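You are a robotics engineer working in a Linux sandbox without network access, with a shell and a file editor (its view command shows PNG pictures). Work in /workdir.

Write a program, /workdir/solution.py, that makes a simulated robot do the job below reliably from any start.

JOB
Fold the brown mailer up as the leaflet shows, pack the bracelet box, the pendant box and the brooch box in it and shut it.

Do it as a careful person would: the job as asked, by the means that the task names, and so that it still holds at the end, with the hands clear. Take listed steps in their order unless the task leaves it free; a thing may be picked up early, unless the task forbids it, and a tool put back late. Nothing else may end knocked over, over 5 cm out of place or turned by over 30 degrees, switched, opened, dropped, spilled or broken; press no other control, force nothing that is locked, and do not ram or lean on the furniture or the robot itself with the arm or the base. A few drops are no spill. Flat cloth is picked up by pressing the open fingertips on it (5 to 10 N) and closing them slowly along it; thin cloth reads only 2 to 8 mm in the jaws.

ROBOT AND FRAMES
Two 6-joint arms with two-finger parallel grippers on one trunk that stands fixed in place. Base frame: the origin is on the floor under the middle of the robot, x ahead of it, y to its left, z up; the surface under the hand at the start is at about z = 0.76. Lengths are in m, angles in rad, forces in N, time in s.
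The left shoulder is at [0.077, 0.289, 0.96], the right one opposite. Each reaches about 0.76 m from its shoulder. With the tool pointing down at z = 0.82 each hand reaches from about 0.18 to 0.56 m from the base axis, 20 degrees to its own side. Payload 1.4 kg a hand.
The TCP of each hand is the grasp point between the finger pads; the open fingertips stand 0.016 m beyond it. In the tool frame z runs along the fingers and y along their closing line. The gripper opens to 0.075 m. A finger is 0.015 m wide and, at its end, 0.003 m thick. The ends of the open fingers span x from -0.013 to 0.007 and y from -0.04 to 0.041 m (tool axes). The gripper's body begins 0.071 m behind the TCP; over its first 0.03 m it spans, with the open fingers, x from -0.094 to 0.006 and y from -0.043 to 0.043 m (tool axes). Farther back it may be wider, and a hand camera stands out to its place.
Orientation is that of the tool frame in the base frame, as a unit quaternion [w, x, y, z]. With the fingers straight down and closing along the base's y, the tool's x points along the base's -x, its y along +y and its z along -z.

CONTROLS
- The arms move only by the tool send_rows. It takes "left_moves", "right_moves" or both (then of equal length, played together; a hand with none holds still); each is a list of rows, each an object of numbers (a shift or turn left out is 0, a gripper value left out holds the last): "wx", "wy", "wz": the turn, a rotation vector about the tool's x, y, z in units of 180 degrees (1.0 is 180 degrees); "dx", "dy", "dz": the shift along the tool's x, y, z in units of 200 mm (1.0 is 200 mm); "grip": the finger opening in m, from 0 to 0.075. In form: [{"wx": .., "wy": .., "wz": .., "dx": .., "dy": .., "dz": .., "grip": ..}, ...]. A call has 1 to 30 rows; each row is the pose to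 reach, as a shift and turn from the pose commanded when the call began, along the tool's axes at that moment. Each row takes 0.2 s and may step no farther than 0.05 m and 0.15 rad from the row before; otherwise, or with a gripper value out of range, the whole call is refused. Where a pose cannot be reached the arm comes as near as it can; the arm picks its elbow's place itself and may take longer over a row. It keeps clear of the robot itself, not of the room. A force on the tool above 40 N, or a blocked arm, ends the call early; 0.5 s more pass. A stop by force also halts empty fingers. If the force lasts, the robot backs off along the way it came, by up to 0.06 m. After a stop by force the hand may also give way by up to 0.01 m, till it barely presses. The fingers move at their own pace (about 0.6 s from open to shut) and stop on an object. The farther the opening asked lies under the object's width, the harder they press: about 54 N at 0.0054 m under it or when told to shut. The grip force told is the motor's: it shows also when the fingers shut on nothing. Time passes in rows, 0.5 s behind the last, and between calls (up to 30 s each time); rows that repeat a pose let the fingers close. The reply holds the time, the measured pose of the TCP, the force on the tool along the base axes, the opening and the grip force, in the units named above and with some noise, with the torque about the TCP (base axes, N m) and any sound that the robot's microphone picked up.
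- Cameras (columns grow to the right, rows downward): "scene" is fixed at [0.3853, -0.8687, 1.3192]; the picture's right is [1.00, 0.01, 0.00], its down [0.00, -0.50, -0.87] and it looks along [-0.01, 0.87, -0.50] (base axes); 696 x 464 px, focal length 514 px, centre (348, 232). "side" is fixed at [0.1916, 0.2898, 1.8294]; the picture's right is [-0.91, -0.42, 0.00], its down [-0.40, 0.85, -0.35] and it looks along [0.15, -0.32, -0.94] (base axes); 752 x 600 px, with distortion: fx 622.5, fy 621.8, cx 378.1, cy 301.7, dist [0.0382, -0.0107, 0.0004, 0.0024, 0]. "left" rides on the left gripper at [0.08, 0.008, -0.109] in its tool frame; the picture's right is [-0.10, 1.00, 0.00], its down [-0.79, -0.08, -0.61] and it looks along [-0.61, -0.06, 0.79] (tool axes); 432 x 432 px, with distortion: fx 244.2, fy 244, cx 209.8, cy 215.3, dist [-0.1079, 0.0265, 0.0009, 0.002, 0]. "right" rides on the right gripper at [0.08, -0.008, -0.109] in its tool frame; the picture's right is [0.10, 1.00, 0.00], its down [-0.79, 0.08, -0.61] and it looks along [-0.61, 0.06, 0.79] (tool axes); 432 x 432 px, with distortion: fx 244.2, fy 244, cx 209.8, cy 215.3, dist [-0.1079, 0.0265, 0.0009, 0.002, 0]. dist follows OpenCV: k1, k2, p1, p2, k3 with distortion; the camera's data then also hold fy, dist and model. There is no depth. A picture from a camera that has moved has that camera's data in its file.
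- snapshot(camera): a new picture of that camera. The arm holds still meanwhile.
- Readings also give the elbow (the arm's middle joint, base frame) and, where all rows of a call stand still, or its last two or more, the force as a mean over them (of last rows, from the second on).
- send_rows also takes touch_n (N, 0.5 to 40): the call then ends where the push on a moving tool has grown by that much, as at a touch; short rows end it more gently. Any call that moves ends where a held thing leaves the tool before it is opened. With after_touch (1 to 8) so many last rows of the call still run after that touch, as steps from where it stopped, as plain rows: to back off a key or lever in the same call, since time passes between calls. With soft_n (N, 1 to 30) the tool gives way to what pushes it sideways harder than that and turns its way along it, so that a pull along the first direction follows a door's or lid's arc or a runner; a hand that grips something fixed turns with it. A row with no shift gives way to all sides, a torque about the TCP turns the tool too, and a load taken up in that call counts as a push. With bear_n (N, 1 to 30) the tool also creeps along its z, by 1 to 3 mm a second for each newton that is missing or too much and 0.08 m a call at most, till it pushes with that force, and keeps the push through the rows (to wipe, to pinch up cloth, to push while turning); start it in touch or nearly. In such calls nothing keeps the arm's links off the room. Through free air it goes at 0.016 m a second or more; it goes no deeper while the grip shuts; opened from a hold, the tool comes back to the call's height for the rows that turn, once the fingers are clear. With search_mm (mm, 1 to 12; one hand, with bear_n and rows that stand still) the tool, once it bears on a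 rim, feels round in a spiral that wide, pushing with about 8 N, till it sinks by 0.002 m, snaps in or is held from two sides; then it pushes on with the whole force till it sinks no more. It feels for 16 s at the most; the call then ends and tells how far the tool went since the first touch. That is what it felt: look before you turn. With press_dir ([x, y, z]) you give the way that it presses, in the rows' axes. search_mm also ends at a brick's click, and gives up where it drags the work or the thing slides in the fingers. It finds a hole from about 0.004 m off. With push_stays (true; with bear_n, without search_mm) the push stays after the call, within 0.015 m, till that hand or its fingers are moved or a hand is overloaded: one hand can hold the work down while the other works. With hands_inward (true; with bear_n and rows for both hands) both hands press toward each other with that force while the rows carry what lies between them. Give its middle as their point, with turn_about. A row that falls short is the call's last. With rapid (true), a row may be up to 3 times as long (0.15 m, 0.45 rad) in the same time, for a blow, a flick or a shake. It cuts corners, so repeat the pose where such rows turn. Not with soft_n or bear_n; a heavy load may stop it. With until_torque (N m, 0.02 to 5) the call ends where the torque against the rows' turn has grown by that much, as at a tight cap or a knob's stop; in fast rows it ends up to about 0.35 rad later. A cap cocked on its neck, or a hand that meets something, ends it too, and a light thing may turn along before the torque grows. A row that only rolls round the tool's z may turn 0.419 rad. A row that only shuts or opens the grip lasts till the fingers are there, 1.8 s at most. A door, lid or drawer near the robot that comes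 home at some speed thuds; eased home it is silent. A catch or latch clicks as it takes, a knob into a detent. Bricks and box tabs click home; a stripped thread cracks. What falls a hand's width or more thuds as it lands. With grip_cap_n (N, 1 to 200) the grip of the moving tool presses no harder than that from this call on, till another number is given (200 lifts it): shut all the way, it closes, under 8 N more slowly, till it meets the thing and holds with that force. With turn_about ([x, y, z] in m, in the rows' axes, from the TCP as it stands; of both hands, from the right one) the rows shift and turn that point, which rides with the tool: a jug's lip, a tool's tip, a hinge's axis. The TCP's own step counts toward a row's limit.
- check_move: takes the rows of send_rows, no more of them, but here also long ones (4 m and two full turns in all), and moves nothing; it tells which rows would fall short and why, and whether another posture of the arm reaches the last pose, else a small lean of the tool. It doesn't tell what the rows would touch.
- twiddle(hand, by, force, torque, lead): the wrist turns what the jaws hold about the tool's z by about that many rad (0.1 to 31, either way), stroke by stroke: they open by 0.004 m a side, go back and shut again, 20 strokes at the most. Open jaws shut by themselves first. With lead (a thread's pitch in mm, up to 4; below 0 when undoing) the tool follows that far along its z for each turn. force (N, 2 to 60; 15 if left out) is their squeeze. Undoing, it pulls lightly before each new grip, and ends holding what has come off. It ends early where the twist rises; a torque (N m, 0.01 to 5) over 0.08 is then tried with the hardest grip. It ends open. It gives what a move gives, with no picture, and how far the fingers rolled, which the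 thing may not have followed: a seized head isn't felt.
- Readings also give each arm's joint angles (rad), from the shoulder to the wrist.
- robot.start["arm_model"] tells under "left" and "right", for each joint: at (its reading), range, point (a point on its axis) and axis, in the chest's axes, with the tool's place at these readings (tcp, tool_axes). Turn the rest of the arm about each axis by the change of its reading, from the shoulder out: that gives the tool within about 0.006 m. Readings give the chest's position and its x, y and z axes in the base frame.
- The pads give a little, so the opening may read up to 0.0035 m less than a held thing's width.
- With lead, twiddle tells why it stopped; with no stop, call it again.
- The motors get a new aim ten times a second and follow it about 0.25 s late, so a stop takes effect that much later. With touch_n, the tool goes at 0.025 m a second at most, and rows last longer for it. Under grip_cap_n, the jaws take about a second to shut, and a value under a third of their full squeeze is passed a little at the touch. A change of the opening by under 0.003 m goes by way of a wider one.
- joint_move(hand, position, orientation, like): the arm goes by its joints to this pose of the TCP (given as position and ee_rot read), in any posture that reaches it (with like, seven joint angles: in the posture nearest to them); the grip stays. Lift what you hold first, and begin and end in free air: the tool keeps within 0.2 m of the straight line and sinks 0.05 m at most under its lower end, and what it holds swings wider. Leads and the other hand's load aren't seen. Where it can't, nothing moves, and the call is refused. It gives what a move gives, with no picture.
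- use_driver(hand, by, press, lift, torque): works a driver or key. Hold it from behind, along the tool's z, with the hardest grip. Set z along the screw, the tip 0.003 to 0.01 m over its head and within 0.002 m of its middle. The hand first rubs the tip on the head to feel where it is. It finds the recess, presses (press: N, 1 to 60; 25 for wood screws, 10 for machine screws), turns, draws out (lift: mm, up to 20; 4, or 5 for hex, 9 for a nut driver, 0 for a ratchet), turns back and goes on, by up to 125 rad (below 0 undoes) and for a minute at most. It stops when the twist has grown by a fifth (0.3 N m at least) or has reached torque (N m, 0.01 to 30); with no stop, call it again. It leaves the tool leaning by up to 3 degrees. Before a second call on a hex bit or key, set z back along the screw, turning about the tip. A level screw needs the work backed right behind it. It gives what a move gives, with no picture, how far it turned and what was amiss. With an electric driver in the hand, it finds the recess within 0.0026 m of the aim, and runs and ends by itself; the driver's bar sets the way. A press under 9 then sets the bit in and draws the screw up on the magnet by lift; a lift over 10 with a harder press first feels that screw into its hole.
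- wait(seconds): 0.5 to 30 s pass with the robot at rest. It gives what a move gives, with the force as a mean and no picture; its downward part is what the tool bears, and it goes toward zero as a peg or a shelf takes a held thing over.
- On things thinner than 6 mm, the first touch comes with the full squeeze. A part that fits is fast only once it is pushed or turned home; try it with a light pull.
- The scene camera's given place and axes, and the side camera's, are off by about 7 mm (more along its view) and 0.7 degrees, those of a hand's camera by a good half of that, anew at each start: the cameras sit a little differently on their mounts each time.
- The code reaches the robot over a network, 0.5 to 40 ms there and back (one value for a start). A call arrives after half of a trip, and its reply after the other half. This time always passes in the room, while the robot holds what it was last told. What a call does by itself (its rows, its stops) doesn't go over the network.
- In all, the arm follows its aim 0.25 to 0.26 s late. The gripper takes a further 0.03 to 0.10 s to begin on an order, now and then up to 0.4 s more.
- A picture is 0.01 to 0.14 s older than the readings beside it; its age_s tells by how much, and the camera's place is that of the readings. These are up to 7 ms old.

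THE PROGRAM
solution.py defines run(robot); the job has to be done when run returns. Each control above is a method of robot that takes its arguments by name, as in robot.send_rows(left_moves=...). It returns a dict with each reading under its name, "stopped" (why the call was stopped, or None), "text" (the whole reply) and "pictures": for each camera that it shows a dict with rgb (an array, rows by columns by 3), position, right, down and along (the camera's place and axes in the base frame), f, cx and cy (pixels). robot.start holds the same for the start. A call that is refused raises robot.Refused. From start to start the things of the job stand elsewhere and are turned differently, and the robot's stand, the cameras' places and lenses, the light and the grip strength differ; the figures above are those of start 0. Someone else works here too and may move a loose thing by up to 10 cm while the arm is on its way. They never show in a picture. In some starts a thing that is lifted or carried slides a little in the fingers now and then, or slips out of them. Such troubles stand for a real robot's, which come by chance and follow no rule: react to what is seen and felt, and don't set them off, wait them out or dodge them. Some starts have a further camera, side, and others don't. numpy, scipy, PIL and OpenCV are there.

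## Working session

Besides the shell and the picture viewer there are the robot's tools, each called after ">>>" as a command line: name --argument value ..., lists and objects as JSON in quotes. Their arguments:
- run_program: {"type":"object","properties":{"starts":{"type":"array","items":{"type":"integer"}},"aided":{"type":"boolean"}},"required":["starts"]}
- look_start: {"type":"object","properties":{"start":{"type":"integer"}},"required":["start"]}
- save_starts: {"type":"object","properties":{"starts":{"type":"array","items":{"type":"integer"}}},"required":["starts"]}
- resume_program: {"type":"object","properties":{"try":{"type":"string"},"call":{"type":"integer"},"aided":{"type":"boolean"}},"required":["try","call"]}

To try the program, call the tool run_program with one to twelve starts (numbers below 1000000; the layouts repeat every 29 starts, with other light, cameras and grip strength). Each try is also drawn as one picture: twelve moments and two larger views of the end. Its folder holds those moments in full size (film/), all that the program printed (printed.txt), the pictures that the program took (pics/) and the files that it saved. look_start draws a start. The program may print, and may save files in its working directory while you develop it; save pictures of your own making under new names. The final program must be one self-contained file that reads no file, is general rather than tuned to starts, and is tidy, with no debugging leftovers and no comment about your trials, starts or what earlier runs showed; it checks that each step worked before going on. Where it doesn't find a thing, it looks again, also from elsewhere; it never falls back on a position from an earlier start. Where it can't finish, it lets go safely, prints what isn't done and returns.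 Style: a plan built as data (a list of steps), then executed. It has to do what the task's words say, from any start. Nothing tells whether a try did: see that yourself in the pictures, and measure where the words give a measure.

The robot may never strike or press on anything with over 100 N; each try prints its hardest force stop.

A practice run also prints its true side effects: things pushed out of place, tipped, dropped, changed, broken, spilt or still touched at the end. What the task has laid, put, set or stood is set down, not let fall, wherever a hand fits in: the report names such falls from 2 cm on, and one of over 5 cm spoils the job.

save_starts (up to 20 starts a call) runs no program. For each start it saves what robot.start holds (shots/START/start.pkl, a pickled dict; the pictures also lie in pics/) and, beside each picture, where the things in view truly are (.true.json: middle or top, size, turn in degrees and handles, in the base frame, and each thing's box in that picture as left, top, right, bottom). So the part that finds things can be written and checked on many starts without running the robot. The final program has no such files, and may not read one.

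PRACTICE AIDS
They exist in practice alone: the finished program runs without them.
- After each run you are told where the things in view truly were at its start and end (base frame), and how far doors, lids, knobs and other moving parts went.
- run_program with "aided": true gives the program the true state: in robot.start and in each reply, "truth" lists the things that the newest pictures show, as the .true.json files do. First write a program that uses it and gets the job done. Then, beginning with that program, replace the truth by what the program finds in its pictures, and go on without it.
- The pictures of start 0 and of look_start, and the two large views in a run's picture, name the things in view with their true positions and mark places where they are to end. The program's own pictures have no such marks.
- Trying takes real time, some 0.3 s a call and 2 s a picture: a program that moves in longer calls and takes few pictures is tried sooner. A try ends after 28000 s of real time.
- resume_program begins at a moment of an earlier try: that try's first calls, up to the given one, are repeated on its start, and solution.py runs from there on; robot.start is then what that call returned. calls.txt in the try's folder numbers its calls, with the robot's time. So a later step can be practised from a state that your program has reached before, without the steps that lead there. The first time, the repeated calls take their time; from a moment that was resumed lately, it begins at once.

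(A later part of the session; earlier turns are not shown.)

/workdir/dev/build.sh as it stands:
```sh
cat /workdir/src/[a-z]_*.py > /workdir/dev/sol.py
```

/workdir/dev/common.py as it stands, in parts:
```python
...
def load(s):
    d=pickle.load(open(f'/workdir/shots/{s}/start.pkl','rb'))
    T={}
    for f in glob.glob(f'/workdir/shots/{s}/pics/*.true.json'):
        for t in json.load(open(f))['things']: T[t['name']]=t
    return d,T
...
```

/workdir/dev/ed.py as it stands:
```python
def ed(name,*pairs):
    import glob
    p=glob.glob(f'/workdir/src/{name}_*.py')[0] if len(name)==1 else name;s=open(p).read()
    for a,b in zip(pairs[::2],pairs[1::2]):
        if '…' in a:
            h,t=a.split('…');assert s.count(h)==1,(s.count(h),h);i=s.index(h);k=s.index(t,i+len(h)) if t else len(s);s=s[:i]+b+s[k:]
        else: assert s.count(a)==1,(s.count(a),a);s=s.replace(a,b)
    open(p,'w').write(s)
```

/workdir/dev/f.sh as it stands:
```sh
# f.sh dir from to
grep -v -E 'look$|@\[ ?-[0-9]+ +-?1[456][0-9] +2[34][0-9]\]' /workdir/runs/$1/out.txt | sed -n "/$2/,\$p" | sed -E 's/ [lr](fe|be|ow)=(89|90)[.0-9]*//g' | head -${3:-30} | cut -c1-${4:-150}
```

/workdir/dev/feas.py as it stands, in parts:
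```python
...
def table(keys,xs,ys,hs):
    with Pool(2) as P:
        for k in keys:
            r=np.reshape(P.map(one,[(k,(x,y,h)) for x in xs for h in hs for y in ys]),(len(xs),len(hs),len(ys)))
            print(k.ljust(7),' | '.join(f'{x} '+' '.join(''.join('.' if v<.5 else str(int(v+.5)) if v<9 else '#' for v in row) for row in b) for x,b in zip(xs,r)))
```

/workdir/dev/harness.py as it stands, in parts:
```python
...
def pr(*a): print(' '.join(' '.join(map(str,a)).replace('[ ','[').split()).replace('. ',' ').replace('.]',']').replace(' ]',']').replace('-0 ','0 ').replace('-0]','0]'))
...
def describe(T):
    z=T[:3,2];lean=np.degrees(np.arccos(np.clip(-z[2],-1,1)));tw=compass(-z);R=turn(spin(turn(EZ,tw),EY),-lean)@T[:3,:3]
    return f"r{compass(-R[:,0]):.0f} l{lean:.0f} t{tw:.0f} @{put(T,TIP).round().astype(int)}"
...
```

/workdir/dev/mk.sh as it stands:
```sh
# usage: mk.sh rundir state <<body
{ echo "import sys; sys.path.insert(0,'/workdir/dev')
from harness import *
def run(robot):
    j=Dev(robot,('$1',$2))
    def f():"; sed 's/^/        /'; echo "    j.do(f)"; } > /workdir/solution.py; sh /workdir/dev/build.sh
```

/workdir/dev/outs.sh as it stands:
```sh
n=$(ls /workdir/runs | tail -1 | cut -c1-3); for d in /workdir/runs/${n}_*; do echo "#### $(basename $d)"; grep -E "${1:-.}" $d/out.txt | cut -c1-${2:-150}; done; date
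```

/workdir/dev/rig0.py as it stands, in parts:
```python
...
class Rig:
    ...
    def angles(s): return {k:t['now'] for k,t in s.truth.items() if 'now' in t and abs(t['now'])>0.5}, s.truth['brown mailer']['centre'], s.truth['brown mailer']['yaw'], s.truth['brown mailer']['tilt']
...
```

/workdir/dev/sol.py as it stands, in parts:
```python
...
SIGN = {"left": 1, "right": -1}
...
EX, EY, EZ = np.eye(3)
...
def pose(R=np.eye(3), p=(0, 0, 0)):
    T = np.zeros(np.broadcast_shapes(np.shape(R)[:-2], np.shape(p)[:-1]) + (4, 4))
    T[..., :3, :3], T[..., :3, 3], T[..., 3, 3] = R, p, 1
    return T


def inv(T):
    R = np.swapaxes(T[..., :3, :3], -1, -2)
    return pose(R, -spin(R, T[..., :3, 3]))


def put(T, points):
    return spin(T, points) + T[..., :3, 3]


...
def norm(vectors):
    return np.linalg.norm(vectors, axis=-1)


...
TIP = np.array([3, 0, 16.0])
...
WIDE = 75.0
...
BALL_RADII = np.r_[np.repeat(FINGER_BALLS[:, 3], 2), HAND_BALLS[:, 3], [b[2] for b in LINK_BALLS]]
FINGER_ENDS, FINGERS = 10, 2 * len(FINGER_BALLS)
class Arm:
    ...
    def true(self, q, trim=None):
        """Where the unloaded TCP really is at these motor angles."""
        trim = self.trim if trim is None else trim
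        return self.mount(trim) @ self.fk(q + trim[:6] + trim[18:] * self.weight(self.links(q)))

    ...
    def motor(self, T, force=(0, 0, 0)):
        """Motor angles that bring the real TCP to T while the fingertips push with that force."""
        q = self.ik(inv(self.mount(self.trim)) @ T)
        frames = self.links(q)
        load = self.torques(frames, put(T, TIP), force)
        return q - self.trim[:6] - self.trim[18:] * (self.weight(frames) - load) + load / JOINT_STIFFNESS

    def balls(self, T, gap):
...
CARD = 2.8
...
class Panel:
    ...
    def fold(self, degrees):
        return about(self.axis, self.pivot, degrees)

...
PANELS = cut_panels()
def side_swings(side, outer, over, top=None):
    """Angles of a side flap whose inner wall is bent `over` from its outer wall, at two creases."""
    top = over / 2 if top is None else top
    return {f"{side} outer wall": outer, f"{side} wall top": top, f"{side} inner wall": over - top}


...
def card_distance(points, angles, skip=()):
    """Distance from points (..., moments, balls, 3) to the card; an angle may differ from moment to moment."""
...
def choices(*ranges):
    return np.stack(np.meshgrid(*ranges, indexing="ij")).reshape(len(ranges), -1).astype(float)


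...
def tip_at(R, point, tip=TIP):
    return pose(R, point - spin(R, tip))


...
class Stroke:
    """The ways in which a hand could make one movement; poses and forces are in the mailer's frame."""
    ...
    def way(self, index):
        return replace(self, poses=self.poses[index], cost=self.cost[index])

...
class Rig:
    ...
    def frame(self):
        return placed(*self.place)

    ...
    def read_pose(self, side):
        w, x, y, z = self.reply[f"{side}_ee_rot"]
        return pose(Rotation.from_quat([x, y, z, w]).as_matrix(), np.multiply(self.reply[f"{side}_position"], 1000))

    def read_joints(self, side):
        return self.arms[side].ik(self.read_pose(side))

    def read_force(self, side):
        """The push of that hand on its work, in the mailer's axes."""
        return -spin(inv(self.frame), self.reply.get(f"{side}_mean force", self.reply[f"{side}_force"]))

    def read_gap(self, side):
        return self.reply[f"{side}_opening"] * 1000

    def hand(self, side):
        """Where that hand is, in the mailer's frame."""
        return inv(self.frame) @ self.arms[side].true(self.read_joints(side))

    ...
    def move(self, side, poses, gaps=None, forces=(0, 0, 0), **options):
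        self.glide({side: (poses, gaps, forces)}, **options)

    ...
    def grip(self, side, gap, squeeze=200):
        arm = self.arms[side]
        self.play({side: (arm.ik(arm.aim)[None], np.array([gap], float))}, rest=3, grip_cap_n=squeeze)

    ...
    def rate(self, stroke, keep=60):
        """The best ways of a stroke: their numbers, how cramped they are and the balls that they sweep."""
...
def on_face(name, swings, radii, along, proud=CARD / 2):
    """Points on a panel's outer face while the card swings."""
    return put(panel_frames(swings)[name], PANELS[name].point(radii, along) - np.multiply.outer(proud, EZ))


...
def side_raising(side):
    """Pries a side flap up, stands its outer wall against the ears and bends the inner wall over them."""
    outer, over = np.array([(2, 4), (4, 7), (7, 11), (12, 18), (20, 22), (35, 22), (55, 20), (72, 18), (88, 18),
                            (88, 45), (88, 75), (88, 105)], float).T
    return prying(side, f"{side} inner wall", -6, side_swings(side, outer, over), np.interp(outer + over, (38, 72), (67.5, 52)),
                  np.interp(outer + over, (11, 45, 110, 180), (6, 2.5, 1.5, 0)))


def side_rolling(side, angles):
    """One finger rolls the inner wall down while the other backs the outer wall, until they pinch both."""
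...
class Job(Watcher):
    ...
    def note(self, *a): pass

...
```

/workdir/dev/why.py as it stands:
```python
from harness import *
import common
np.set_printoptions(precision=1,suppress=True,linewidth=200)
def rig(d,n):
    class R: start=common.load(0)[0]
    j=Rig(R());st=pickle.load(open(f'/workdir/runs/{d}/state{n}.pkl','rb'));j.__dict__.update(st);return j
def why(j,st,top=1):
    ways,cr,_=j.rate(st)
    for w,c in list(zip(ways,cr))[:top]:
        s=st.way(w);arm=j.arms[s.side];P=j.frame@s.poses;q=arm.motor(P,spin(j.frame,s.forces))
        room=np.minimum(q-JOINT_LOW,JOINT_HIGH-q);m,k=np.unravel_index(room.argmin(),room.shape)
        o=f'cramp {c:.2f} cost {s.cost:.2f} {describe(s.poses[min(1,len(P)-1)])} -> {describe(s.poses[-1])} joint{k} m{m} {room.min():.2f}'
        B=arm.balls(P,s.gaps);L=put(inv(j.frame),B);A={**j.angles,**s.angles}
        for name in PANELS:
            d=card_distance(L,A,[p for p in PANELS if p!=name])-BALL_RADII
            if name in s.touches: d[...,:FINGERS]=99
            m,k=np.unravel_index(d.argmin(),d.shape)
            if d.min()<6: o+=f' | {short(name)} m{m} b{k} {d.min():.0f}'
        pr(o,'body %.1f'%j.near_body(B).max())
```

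```bash
cd /workdir/runs; for d in 069_start5 069_start0 070_start9 070_start20; do sed -n '/## raise the left side/,/## raise the right/p' $d/out.txt | grep -E ' pry | top |m11|mNone|slid|seat|click|STOP' | sed -E 's/ (off|lag)\[[^]]*\]//g; s/ [lr](fe|be)=[-.0-9]*//g; s/ (bw|fw|l)=[-.0-9]*//g; s/stopped.*\] //; s/ +TEXT//' | cut -c1-100 | tr '\n' '|'; echo; done; cd ../dev; cat feas.py
```

```text
205 pry l tip[-11 212 69] F[-1 -1 0] low=18.2 lwt=7.7 liw=6.9|207 top l tip[-7 30 79] F[0 0 -2] low=90.3 lwt=89.8 liw=10.1|226 m11 l tip[2 86 17] F[0 0 -3] low=90.2 lwt=99.0 liw=48.4|227 mNone l tip[ 1 103 12] F[ 2 -1 -10] lwt=69.3 liw=109.7|232 STOP lwt=69.5 liw=108.5|234 slid l tip[-9 104 7] F[-3 0 0] gap 11.2| 239 heard: click, click|239 slid l tip[-2 105 11] F[0 0 -8] gap 9.3 lwt=81.5 liw=98.8|243 seat l tip[-8 103 70] F[ 1 0 -22] lwt=92.1 liw=88.2|
270 pry l tip[-10 214 71] F[-2 -1 0] low=18.1 lwt=8.0 liw=7.3|272 top l tip[-7 32 81] F[1 -1 -2] low=90.4 lwt=88.5 liw=10.2|289 m11 l tip[2 89 19] F[0 0 -3] gap 42.6 low=90.3 lwt=99.5 liw=48.0|290 STOP lwt=79.4 liw=99.9| 291 heard: click, click|292 mNone l tip[ 1 105 10] F[0 -1 -2] lwt=81.7 liw=98.2|297 slid l tip[-3 105 9] F[-1 -1 -7] gap 9.3 lwt=85.2 liw=95.2|301 seat l tip[-9 103 69] F[ 1 0 -23] lwt=94.1 liw=85.3|
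445 pry l tip[-8 213 68] F[-1 -3 1] low=17.8 liw=7.2 lwt=8.0|447 top l tip[-7 31 79] F[0 0 -2] low=90.3 liw=10.2 lwt=88.1|464 m11 l tip[1 87 18] F[0 0 -2] low=90.3 liw=46.3 lwt=99.0| 465 heard: click, click|465 STOP liw=99.5 lwt=80.8|467 mNone l tip[ 1 104 10] F[-1 0 -6]|472 slid l tip[-3 105 10] F[0 0 -6] gap 9.5 liw=95.6 lwt=84.7|476 seat l tip[-5 102 69] F[ 1 0 -23] liw=85.3 lwt=94.1|
322 pry l tip[-10 213 68] F[0 -3 0] liw=7.0 lwt=7.8 low=17.8|324 top l tip[-7 31 81] F[0 0 -2] liw=10.3 lwt=87.1 low=90.3|341 m11 l tip[2 87 20] F[-1 -1 -2] liw=45.4 lwt=99.4 low=90.3| 342 heard: click, click|342 STOP liw=99.0 lwt=80.4|344 mNone l tip[-1 106 8] F[-1 1 -1] lwt=81.2|349 slid l tip[-3 105 10] F[-1 0 -7] gap 9.4 liw=96.7 lwt=83.6|353 seat l tip[-6 104 70] F[ 1 0 -24] liw=85.2 lwt=94.2|
from harness import *
from multiprocessing import Pool
class Got(Exception): pass
class Fake: start={'left_position':[.3,.3,.98],'right_position':[.3,-.3,.98],'left_ee_rot':[0,0,1,0],'right_ee_rot':[0,0,1,0]}
class D(Job):
    def __init__(s): Rig.__init__(s,Fake());s.n=0
    def choose(s,*a,**k):
        o=Job.choose(s,*a,limit=1e9);s.n+=1
        if s.n>=s.want: raise Got
        return o
A={};S={}
def add(k,fn,side,after): S[k]=(fn,side,dict(A));A.update(after)
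add('wing','crease_wing','left',{'left lid wing':29})
add('back','back_wall','left',{'left lid wing':0,'back wall':83,'left back ear':-22,'right back ear':-22})
add('front','front_wall','left',{'front wall':93,'left front ear':-32,'right front ear':-32})
add('lears','ears','left',{'front wall':90,'left front ear':90,'left back ear':90})
add('rears','ears','right',{'right front ear':90,'right back ear':90})
for s in SIGN: add(s[0]+'raise','raise_side',s,side_swings(s,30,48));add(s[0]+'roll','roll_side',s,side_swings(s,90,180))
add('flap','tuck_flap','right',{'back wall':86,'lid':4,'tuck flap':69})
add('rwing','lid_wing','right',{'right lid wing':96});add('lwing','lid_wing','left',{'left lid wing':96});add('shut','shut','right',{})
def one(a):
    k,p=a;fn,side,an=S[k];j=D();j.want=1+(k=='shut');j.place=np.array(p,float);j.angles.update(an)
    try: getattr(j,fn)(side)
    except Got: return j.cramp[0]
def table(keys,xs,ys,hs):
    with Pool(2) as P:
        for k in keys:
            r=np.reshape(P.map(one,[(k,(x,y,h)) for x in xs for h in hs for y in ys]),(len(xs),len(hs),len(ys)))
            print(k.ljust(7),' | '.join(f'{x} '+' '.join(''.join('.' if v<.5 else str(int(v+.5)) if v<9 else '#' for v in row) for row in b) for x,b in zip(xs,r)))
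```

```bash
cd /workdir/dev; sh f.sh 070_start20 '## shut' 12 170;  sh f.sh 070_start9 '## shut' 12 170 | tail -7; cat >> why.py <<'E'
def tr(d,n,dt,sides='left right',t1=0):
    j=rig(d,n);t0=j.reply['clock']
    for a,r in pickle.load(open(f'/workdir/runs/{d}/trace.pkl','rb')):
        if t0+t1<r['clock']<t0+dt:
            j.reply=r
            pr(round(r['clock']-t0,1),*[f"{h[0]} {describe(j.hand(h))} F{j.read_force(h).round()} g{j.read_gap(h):.0f}" for h in sides.split()],r.get('heard') or '',(r['stopped'] or '')[:60],*[f'{k}:{v}' for k,v in r.items() if 'reach' in k])
E
python3 - <<'E'
from why import *
tr('070_start9',90,24,'left',9);print()
tr('070_start14',122,24,t1=11)
E
```

```text
553 ## shut the lid bw=84.7 l=3.5 off[-1.1 0.5 0]
  plan 0.00 0.00 l r-0 l0 t-180 @[-11  35 109]
  plan 1.02 1.66 r r-2 l91 t-82 @[ 45 -75 215]
556 grip r tip[44 -76 215] F[0 1 0] gap 2.0 lag[-1.4 -0.5 -0.6] bw=85.8 tf=78.1 off[6.7 5.7 3.8] e7 TILT 3
557 m7 r tip[-46 -76 115] F[1 -1 0] gap 2.0 lag[-2.9 -0.5 1.1] bw=91.1 l=57.9 tf=106.7 off[6.1 8.7 2.3] e8 TILT 2
558 mNone r tip[-56 -75 93] F[0 0 -2] gap 2.0 lag[-0.8 0.6 3.4] l=67.6 tf=101.2 off[5.4 10.2 1.7] e7 TILT 2
560 held l tip[-12 36 109] F[0 0 -3] lag[-1 1.5 -0.3] bw=90.0 off[4.9 10.3 1.5] e7 TILT 2
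563 pressed l tip[-21 37 81] F[-3 0 -29] lag[-1.9 1.6 7.9] l=80.0 rlw=97.8 tf=96.8 off[5.1 11.4 2.6]
SEEN [3 0 0] 0.93 tf 89/97 llw 108/95 rlw 116/98
== 569 t1087 [418 136 2] bw=93 l=78 tf=89 llw=108 rlw=116
  plan 2.98 3.18 l r0 l0 t-180 @[ -6 105  41]
   TEXT 571 stops so far: 1, the hardest at 45 N
672 m7 r tip[-48 -76 114] F[-1 0 -1] gap 1.9 lag[-2.9 -0.4 0.8] bw=91.1 fw=88.2 l=57.3 tf=106.7 off[4.8 6.5 2.1] e10 TILT 3
673 mNone r tip[-56 -75 93] F[0 2 0] gap 1.9 lag[0.9 0.4 3.2] low=88.5 l=66.9 tf=102.9 off[3.9 7 1] e7 TILT 2
675 held l tip[-12 35 109] F[0 1 -2] lag[0.9 0 -0.3] bw=89.8 off[3.5 7.2 1] e7 TILT 2
678 pressed l tip[-20 34 70] F[1 0 -2] lag[1.2 -0.7 -3.4] l=90.6 tf=89.0 off[3.5 9.2 2]
SEEN [2 1 0] 0.93 llw 114/95 rlw 118/96
== 684 t1284 [420 137 2] bw=93 l=89 tf=88 llw=114 rlw=118
end clock 1284 real 2539 cpu 117
9.8 l r-73 l52 t107 @[216 -265 8] F[1 0 -1] g75
12.0 l r-73 l52 t107 @[216 -266 8] F[0 0 -1] g52
13.5 l r-73 l52 t107 @[215 -265 61] F[0 2 1] g52
14.8 l r-60 l52 t120 @[249 -349 63] F[2 -2 0] g52
16.2 l r-60 l52 t120 @[248 -350 63] F[0 1 1] g52
17.5 l r-60 l52 t120 @[248 -349 91] F[2 -1 0] g52
19.0 l r-73 l52 t107 @[215 -265 60] F[-2 0 0] g52
20.1 l r-73 l52 t107 @[216 -264 36] F[0 -1 0] g52
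21.8 l r-73 l52 t107 @[216 -265 8] F[0 0 -1] g52
23.2 l r-73 l52 t107 @[215 -266 8] F[0 0 0] g60

11.5 l r90 l0 t71 @[51 169 3] F[1 0 0] g0 r r1 l38 t-105 @[-41 -160 240] F[0 0 0] g75
12.6 l r90 l0 t38 @[52 170 2] F[1 -1 -6] g0 r r1 l38 t-105 @[-41 -160 240] F[-1 1 0] g75
14.0 l r90 l0 t-15 @[51 171 2] F[ 0 -1 -11] g0 r r1 l38 t-105 @[-41 -160 240] F[0 0 0] g75
15.1 l r90 l0 t-29 @[50 171 2] F[0 -1 -13] g0 r r1 l38 t-105 @[-41 -160 240] F[0 0 0] g75
17.5 l r90 l0 t-29 @[50 171 2] F[-1 0 -15] g0 r r-45 l0 t-175 @[-52 -170 38] F[3 1 0] g0
19.1 l r90 l0 t-29 @[50 171 2] F[-1 0 -13] g0 r r-45 l0 t-159 @[-52 -170 9] F[0 0 -1] g0
20.2 l r90 l0 t-29 @[50 171 2] F[-1 0 -14] g0 r r-45 l0 t-159 @[-52 -170 4] F[0 0 -1] g0
21.3 l r90 l0 t-29 @[50 171 2] F[-1 0 -13] g0 r r-45 l0 t-159 @[-52 -170 2] F[0 0 -1] g0
22.5 l r90 l0 t-29 @[50 171 2] F[-1 0 -13] g0 r r-45 l0 t-159 @[-52 -170 2] F[0 0 -3] g0
23.6 l r90 l0 t-29 @[50 171 2] F[-1 0 -13] g0 r r-45 l0 t72 @[-52 -171 2] F[1 0 -4] g0
```

```bash
cd /workdir/dev; python3 - <<'E'
from why import *
tr('070_start14',122,33,t1=24)
np.set_printoptions(precision=2)
j=rig('070_start9',90);t0=j.reply['clock']
for a,r in pickle.load(open(f'/workdir/runs/070_start9/trace.pkl','rb')):
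    if 13<r['clock']-t0<18: A=j.arms['left'];j.reply=r;pr(r['left_joint angles'],r['left_position'],r['left_elbow'],A.motor(pose(p=-27*EZ)@A.true(j.read_joints('left'))),r['right_position'],r['right_elbow'])
    if 14<r['clock']-t0<15:
        B=[j.arms[h].balls(j.read_pose(h),50) for h in SIGN];D=norm(B[0][:,None]-B[1])-BALL_RADII-BALL_RADII[:,None];print(D.min(),np.unravel_index(D.argmin(),D.shape))
for d,ns in (('070_start9',(579,595,611,668)),('070_start20',(457,480,496,553))):
    L=pickle.load(open(f'/workdir/runs/{d}/log.pkl','rb'))
    for n in ns:
        j=rig(d,n);T={k:v for e in L if n-3<e['n']<=n for k,v in e['truth'].items()}
        pr(n,*[f"{k[:4]} {w[:3,3].round()} {put(inv(j.frame),T[k]['centre']*1000).round() if k in T else ''}" for k,w in j.packed.items()])
E
grep -hE 'tray|grip down|moved|spot' ../runs/070_start9/out.txt | tail -16 | cut -c1-70 | tr '\n' '|'; sed -n '97,101p' ../runs/070_start9/calls.txt; sh f.sh 070_start9 '^== 170' 9 120
```

```text
28.0 l r61 l1 t-93 @[202 106 0] F[ 1 -3 -12] g0 r r-74 l1 t-125 @[-52 -143 3] F[0 1 -5] g0 stopped in row 20 (left hand): the force on the tool passed
28.7 l r61 l1 t-93 @[202 106 0] F[-2 1 -3] g0 r r-74 l1 t-125 @[-52 -143 3] F[0 0 0] g0
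30.3 l r61 l2 t-66 @[199 108 0] F[0 -1 -3] g12 r r-74 l1 t-125 @[-52 -143 3] F[0 0 0] g0
32.8 l r61 l1 t-113 @[203 104 75] F[1 0 1] g12 r r-74 l1 t-125 @[-52 -143 3] F[0 0 0] g0
[0.527, 0.829, 0.0, 1.445, 0.061, 1.026, -0.422] [0.5215, -0.0509, 0.8407] [0.2451, 0.1919, 1.138] [-0.53 0.88 -0.1 -0.01 -0.54 0.42] [0.2637, 0.0225, 1.0178] [0.0711, -0.289, 1.2241]
[0.66, 1.094, 0.0, 0.944, 0.19, 1.304, -0.159] [0.5585, -0.1346, 0.845] [0.261, 0.1441, 1.0809] [-0.66 1.13 -0.59 0.12 -0.27 0.16] [0.2637, 0.0225, 1.0178] [0.0711, -0.289, 1.2241]
27.744245711079188 (np.int64(54), np.int64(24))
[0.661, 1.094, 0.0, 0.946, 0.19, 1.302, -0.159] [0.558, -0.1349, 0.8452] [0.261, 0.1441, 1.0809] [-0.66 1.13 -0.59 0.12 -0.27 0.16] [0.2637, 0.0225, 1.0178] [0.0711, -0.289, 1.2241]
[0.66, 1.061, 0.0, 0.894, 0.279, 1.302, -0.159] [0.5579, -0.1343, 0.8732] [0.2579, 0.146, 1.0891] [-0.66 1.09 -0.63 0.2 -0.27 0.16] [0.2637, 0.0225, 1.0178] [0.0711, -0.289, 1.2241]
579 brac [38 1 12] [36 -2 12]
595 brac [46 -3 12] [42 -3 12] pend [-23 27 10] [-22 25 12]
611 brac [44 0 12] [42 -2 12] pend [-23 23 12] [-22 26 12] broo [-24 -57 12] [-25 -58 12]
668 brac [44 0 12] [42 -2 12] pend [-23 23 12] [-22 25 12] broo [-24 -57 12] [-24 -59 12]
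457 brac [36 -3 12] [35 1 12]
480 brac [45 1 12] [41 2 12] pend [-22 22 9] [-23 24 12]
496 brac [45 -2 12] [42 2 12] pend [-24 18 12] [-22 24 12] broo [-23 -58 12] [-25 -55 12]
553 brac [45 -2 12] [43 0 12] pend [-24 18 12] [-21 23 12] broo [-23 -58 12] [-22 -57 12]
195 grip down r tip[ 52 -481 5] F[-1 0 0] gap 52.0 lag[1.3 0.9 1]|spot brac True [-4 0] 0|565 moved [0.4 -1.2] 0 bw=85.0 l=-16.3 off[-1.1 -0.2 -0.3]|572 grip down r tip[37 -2 13] F[0 0 -4] gap 40.4 lag[-0.2 -2 -0.6]|579 tray bracelet box 0.71 bw=86.0 l=-18.2 off[-1.4 -0.1 0.1]|spot pend True [-2 -1] 0|581 moved [-5.2 -0.2] 0 bw=86.7 l=-19.7 off[-1.5 -0.1 0]|588 grip down r tip[-24 10 12] F[1 2 -5] gap 52.2 lag[-1.4 -2 0.7] bw=|595 tray bracelet box 0.70 fw=87.5 liw=86.8|595 tray pendant box 0.67|spot broo True [3 1] -1|597 moved [-0.1 -4.2] 0 l=-17.9|604 grip down r tip[-25 -53 14] F[-1 -1 -6] gap 52.2 lag[-1.6 -1.8 1.2|611 tray bracelet box 0.68 fw=87.5 l=-17.3|611 tray pendant box 0.65|611 tray brooch box 0.82|97 160.9 s send_rows
98 161.6 s send_rows
99 162.3 s joint_move
100 163.6 s send_rows
101 165.1 s send_rows
== 170 t269 [286 194 5]
170 ## move the boxes out of the way
  plan 2.25 3.11 r r-70 l17 t110 @[ 222 -296    4]
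spot pend True [1 -1] -1
172 moved [-5.3 -0.6] 0 l=1.0
175 grip r tip[225 -299 5] F[-1 0 0] gap 52.2 lag[0.8 0.9 0.6]
179 grip down r tip[266 -375 8] F[-1 0 -4] gap 52.0 lag[1.4 1 4.1]
  plan 0.08 0.52 l r0 l38 t105 @[-24 138 214]
SEEN [0 0 0] 0.91 ?fw
```

```bash
cd /workdir/dev; python3 - <<'E'
from ed import ed
ed('e','pushed = np.r_[[angles[name]] * 2, (swing','pushed = np.r_[angles[name], angles[name] + 14, (swing','choices(range(-150, 181, 15), (20, 30, 40, 50, 60), range(-45, 16, 15), (0, 25))','choices(range(-150, 181, 15), range(20, 61, 8), range(-45, 31, 15), (0, 25))')
E
sh build.sh; python3 - <<'E'
from feas import *
import feas
for bw,l in ((84,-4),(86,-11),(84,-16)):
    S['lears'][2].update({'back wall':bw,'lid':l,'left back ear':-44,'right back ear':-44,'left lid wing':4});S['rears'][2].update({'back wall':bw,'lid':l,'right back ear':-44});print(bw,l)
    table(['lears','rears'],(405,425,447),(125,145),(-7,-3,3))
E
```

```text
84 -4
lears   405 .1 .. .. | 425 11 .. .. | 447 11 11 ..
rears   405 11 .. .. | 425 .. .. .. | 447 .. .. ..
86 -11
lears   405 .1 .. .. | 425 11 .. .. | 447 11 11 ..
rears   405 .. .. .. | 425 .. .. .. | 447 .. .. ..
84 -16
lears   405 .1 .. .. | 425 11 .. .. | 447 11 11 ..
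rears   405 .. .. .. | 425 .. .. .. | 447 .. .. ..
```

```bash
cd /workdir/dev; python3 - <<'E'
from ed import ed
ed('e','np.interp(outer + over, (38, 72), (67.5, 52))','np.interp(outer + over, (38, 72, 104), (67.5, 52, 26))','''-6, side_swings(side, outer, over), np''','''-6, side_swings(side, outer, over, np.maximum(over / 2, over - 8)), np''',
'(55, 20), (72, 18), (88, 18),','(55, 20), (72, 17), (88, 16),','(88, 105)], float)','(88, 102)], float)',
'''    outer, over = angles[f"{side} outer wall"], angles…    flip, slant, tilt = choices((0, 180), range(-30, 31, 5), (10, 20))''','''    outer, over = angles[f"{side} outer wall"], angles[f"{side} wall top"] + angles[name]
    hooked = over > 75  # then the outer finger has to stand the wall up
    outer, over = (outer, max(over, 100)) if hooked else (outer - 8, over)
    outer = np.r_[outer, np.linspace(outer, 90, 4), [90] * 8]
    over = np.r_[[over] * 4, np.linspace(over + 10, 180, 9)]
    swings = side_swings(side, outer, over, np.interp(over, (0, 105, 180), (0, 90, 90)))
    ride = (outer - 90) * hooked
    points = on_face(name, {**swings, f"{side} outer wall": outer - ride}, np.interp(over, (110, 155), (22, 67)), 0, CARD / 2 + 1.5)
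    points[0] += 16 * s * EY + 28 * EZ
    points[:, 2] = np.maximum(points[:, 2], 10.5)
    gaps = np.clip(108.2 + np.interp(over, (110, 150), (9 - 4 * hooked, 0)) - s * points[:, 1], 9, WIDE)
    if hooked:
        gaps[:2] += 12
    else:
        gaps[:gaps.argmax()] = max(gaps.max(), 56)
''','''    return Stroke(side, tip_at(axes, points, finger), cost[:, 0], gaps, 0, swings,''','''    return Stroke(side, PANELS[f"{side} outer wall"].fold(ride) @ tip_at(axes, points, finger), cost[:, 0], gaps, 0, swings,''')
E
cp sol.py /tmp/sol_old.py; sh build.sh; python3 - <<'E'
from why import *
sys.path.insert(0,'/tmp');import sol_old
for n in (215,250):
    j=rig('070_start5',n);pr(sol_old.side_rolling('left',j.angles).gaps.round());st=side_rolling('left',j.angles);pr(st.gaps.round());why(j,st)
j.angles.update(side_swings('right',51,108));why(j,side_rolling('right',j.angles))
for h in SIGN:
    j.angles.update(side_swings(h,38,39,39));st=side_rolling(h,j.angles);why(j,st);why(j,side_raising(h))
    w=st.way(j.rate(st)[0][0]);B=put(inv(j.frame),j.arms[h].balls(j.frame@w.poses,w.gaps));d=card_distance(B[:,:FINGERS],{**j.angles,**w.angles})-BALL_RADII[:FINGERS];pr(d[:,0::2].min(1).round(),d[:,1::2].min(1).round())
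E
sh mk.sh 070_start5 215 <<'E'
h='left';A=j.hand(h);A[:3,3]+=np.array([0,105,10.5])-put(A,TIP);j.note('start',h)
for cap,F in ((7.9,13),(13,22),(18,30)):
    j.grip(h,24);j.move(h,pose(p=16*EZ)@A);j.note('open',h);j.grip(h,0,cap);j.note('grip %.0f'%j.reply['left_grip_force'],h)
    j.move(h,pose(p=7*EZ)@A,forces=-F*EZ,speed=12,rest=2);j.note('slid %.0f'%j.reply['left_grip_force'],h);j.move(h,j.hand(h));j.note('eased',h)
    if j.clicks>=2: break
E
```

```text
[50 50 50 50 50 50 50 50 50 50 42 27 10]
[56 56 56 56 56 56 56 56 56 45 40 27 10]
cramp 0.19 cost 0.25 r3 l25 t128 @[-3 190 66] -> r0 l15 t-180 @[-3 105 8] joint3 m0 0.70 | f m11 b1 5 body 0.0
[50 50 50 50 50 50 50 47 43 35 27 18 10]
[29 45 33 33 39 43 44 43 40 35 27 18 10]
cramp 0.25 cost 0.25 r9 l62 t107 @[-3 140 48] -> r0 l15 t-180 @[-3 105 8] joint3 m0 0.40 | f m9 b0 5 body 0.0
cramp 0.23 cost 0.25 r-9 l60 t-107 @[ -3 -139 50] -> r0 l15 t-180 @[ -3 -105 8] joint2 m10 0.41 | f m9 b1 5 body 0.0
cramp 0.19 cost 0.25 r3 l25 t128 @[-3 210 50] -> r0 l15 t-180 @[-3 105 8] joint3 m0 0.71 | f m11 b1 5 body 0.0
cramp 0.00 cost 0.16 r1 l12 t149 @[-6 236 3] -> r2 l30 t111 @[-6 56 81] joint3 m7 0.33 body 0.0
[62 56 54 46 31 26 23 21 17 1 -2 -2 -2] [3 -7 -1 -1 -1 -1 -1 -1 -1 -1 -2 -1 -2]
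cramp 0.19 cost 0.25 r-3 l25 t-128 @[ -3 -210 50] -> r0 l15 t-180 @[ -3 -105 8] joint2 m11 0.42 | f m11 b0 5 body 0.0
cramp 0.00 cost 0.16 r-1 l12 t-149 @[ -6 -236 3] -> r-2 l30 t-111 @[-6 -56 81] joint2 m15 0.70 body 0.0
[3 -7 -1 -1 -1 -1 -1 -1 -1 -1 -2 -1 -2] [62 56 54 46 32 26 23 22 19 1 -2 -2 -2]
```

>>> resume_program --try "070_start5" --call 229 --aided true

```text
start 5: the program ran to its end; ended at 490 s after 14 calls; force stops 1, the hardest at 43 N; side effects: sample mailer is still touched; sample mailer left side is still touched; sample mailer left inner is still touched; picture: runs/071_start5/film.png
truly, at the start (base frame, m): brown mailer middle [0.383, 0.129, 0.761], turned -98.0 degrees; bracelet box middle [0.332, -0.202, 0.769], turned 156.0 degrees; brown mailer inside top [0.387, 0.128, 0.763], turned -98.0 degrees; pendant box middle [0.534, -0.173, 0.769], turned -10.0 degrees; brooch box middle [0.64, -0.115, 0.769], turned -15.0 degrees; brown mailer right front ear middle [0.264, 0.009, 0.761], turned to -0.0 degrees (shut 90.0, open 0.0); brown mailer front wall middle [0.282, 0.143, 0.761], turned to 0.0 degrees (shut 90.0, open 0.0); brown mailer right outer wall middle [0.363, -0.014, 0.761], turned to 0.0 degrees (shut 90.0, open 0.0); brown mailer right wall top middle [0.357, -0.052, 0.761], turned to 0.0 degrees (shut 90.0, open 0.0); brown mailer right inner wall middle [0.352, -0.09, 0.761], turned to 0.0 degrees (shut 90.0, open 0.0); brown mailer left front ear middle [0.302, 0.277, 0.761], turned to -0.0 degrees (shut 90.0, open 0.0); brown mailer right back ear middle [0.464, -0.019, 0.761], turned to 0.0 degrees (shut 90.0, open 0.0); brown mailer back wall middle [0.484, 0.115, 0.761], turned to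 -0.0 degrees (shut 90.0, open 0.0); brown mailer left outer wall middle [0.403, 0.272, 0.761], turned to 0.0 degrees (shut 90.0, open 0.0); brown mailer left wall top middle [0.408, 0.31, 0.761], turned to 0.0 degrees (shut 90.0, open 0.0); brown mailer left back ear middle [0.501, 0.249, 0.761], turned to 0.0 degrees (shut 90.0, open 0.0)
truly, at the end (base frame, m): brown mailer middle [0.418, 0.149, 0.761], turned -94.0 degrees; bracelet box middle [0.332, -0.202, 0.769], turned 156.0 degrees; brown mailer inside top [0.422, 0.149, 0.763], turned -94.0 degrees; pendant box middle [0.534, -0.173, 0.769], turned -10.0 degrees; brooch box middle [0.64, -0.115, 0.769], turned -15.0 degrees; brown mailer left inner wall middle [0.424, 0.251, 0.799], turned to 106.7 degrees (shut 90.0, open 0.0); brown mailer left outer wall middle [0.425, 0.258, 0.797], turned to 90.0 degrees (shut 90.0, open 0.0); brown mailer left wall top middle [0.425, 0.254, 0.834], turned to 73.5 degrees (shut 90.0, open 0.0); brown mailer left front ear middle [0.388, 0.257, 0.796], turned to 89.6 degrees (shut 90.0, open 0.0); brown mailer left back ear middle [0.464, 0.252, 0.799], turned to 89.6 degrees (shut 90.0, open 0.0); brown mailer front wall middle [0.351, 0.154, 0.797], turned to 89.3 degrees (shut 90.0, open 0.0); brown mailer back wall middle [0.488, 0.145, 0.797], turned to 84.1 degrees (shut 90.0, open 0.0); brown mailer right front ear middle [0.374, 0.046, 0.796], turned to 87.3 degrees (shut 90.0, open 0.0); brown mailer right back ear middle [0.451, 0.043, 0.799], turned to 92.0 degrees (shut 90.0, open 0.0); brown mailer right outer wall middle [0.409, 0.006, 0.762], turned to 0.3 degrees (shut 90.0, open 0.0); brown mailer left lid wing middle [0.514, 0.267, 0.896], turned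 to 4.3 degrees (shut 90.0, open 0.0)
truly, parts that move: brown mailer right front ear turns from 90 (shut) to 0 (open) degrees: -0 at the start, -63.6 to 151.6 on the way, 87.3 at the end; brown mailer front wall turns from 90 (shut) to 0 (open) degrees: 0 at the start, 0 to 156.7 on the way, 89.3 at the end; brown mailer right outer wall turns from 90 (shut) to 0 (open) degrees: 0 at the start, -0.1 to 0.4 on the way, 0.3 at the end; brown mailer right wall top turns from 90 (shut) to 0 (open) degrees: 0 at the start, 0 to 0.5 on the way, 0.3 at the end; brown mailer right inner wall turns from 90 (shut) to 0 (open) degrees: 0 at the start, 0 to 0 on the way, -0 at the end; brown mailer left front ear turns from 90 (shut) to 0 (open) degrees: -0 at the start, -57.7 to 158.2 on the way, 89.6 at the end; brown mailer right back ear turns from 90 (shut) to 0 (open) degrees: 0 at the start, -77.1 to 159.5 on the way, 92 at the end; brown mailer back wall turns from 90 (shut) to 0 (open) degrees: -0 at the start, -0 to 161 on the way, 84.1 at the end
```

```bash
cd /workdir; cat dev/o.sh; sh dev/o.sh
```

```text
sh /workdir/dev/outs.sh "${1:-.}" 400 | grep -v 'look$' | grep -v '  plan 0.[0-4]' | sed -E 's/ [lr](fe|be|ow)=(89|90)[.0-9]*//g' | cut -c1-${2:-170}
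#### 071_start5
215 start l tip[-1 105 10] F[0 0 -6] rfe=87.3 fw=89.3 rbe=92.0 bw=84.1 lwt=69.7 liw=110.4 llw=4.3 l=-9.3
217 open l tip[-2 103 26] F[0 2 1] lwt=63.0 liw=104.4
218 grip 10 l tip[-2 105 26] F[1 0 0] gap 9.2 lwt=67.2 liw=112.8
219 slid 9 l tip[-3 105 15] F[ 0 0 -12] gap 9.2 lwt=70.3 liw=109.7
220 eased l tip[-2 106 16] F[1 1 0] gap 9.2
222 open l tip[-1 103 26] F[-1 1 1] lwt=63.1 liw=104.3 off[-0.5 1.1 -0.1]
223 grip 28 l tip[0 105 26] F[0 0 0] gap 8.7 lwt=66.9 liw=113.0
224 slid 28 l tip[-7 106 17] F[ 1 1 -34] gap 8.9 lwt=71.4 liw=108.7
225 eased l tip[-2 106 24] F[ 1 1 -16] gap 8.9
227 open l tip[0 105 25] F[-1 -1 1] liw=108.0 off[-0.5 1.2 -0.1]
228 grip 35 l tip[-1 105 25] F[0 0 0] gap 8.5 liw=108.9
   TEXT 229 stops so far: 1, the hardest at 43 N
229 STOP stopped in row 19 (left hand): the force on the tool passed its limit [-0.8, -0.2, 15.7] [1.2, 0.3, 5.5] lwt=73.5 liw=106.7 off[-0.3 1.4 -0.3]
FAILED 229 an arm was stopped: stopped in row 19 (left hand): the force on the tool passed its limit at 43 N (the reading ['move', 'glide', 'play']
end clock 490 real 71 cpu 1
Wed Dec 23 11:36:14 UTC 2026
```

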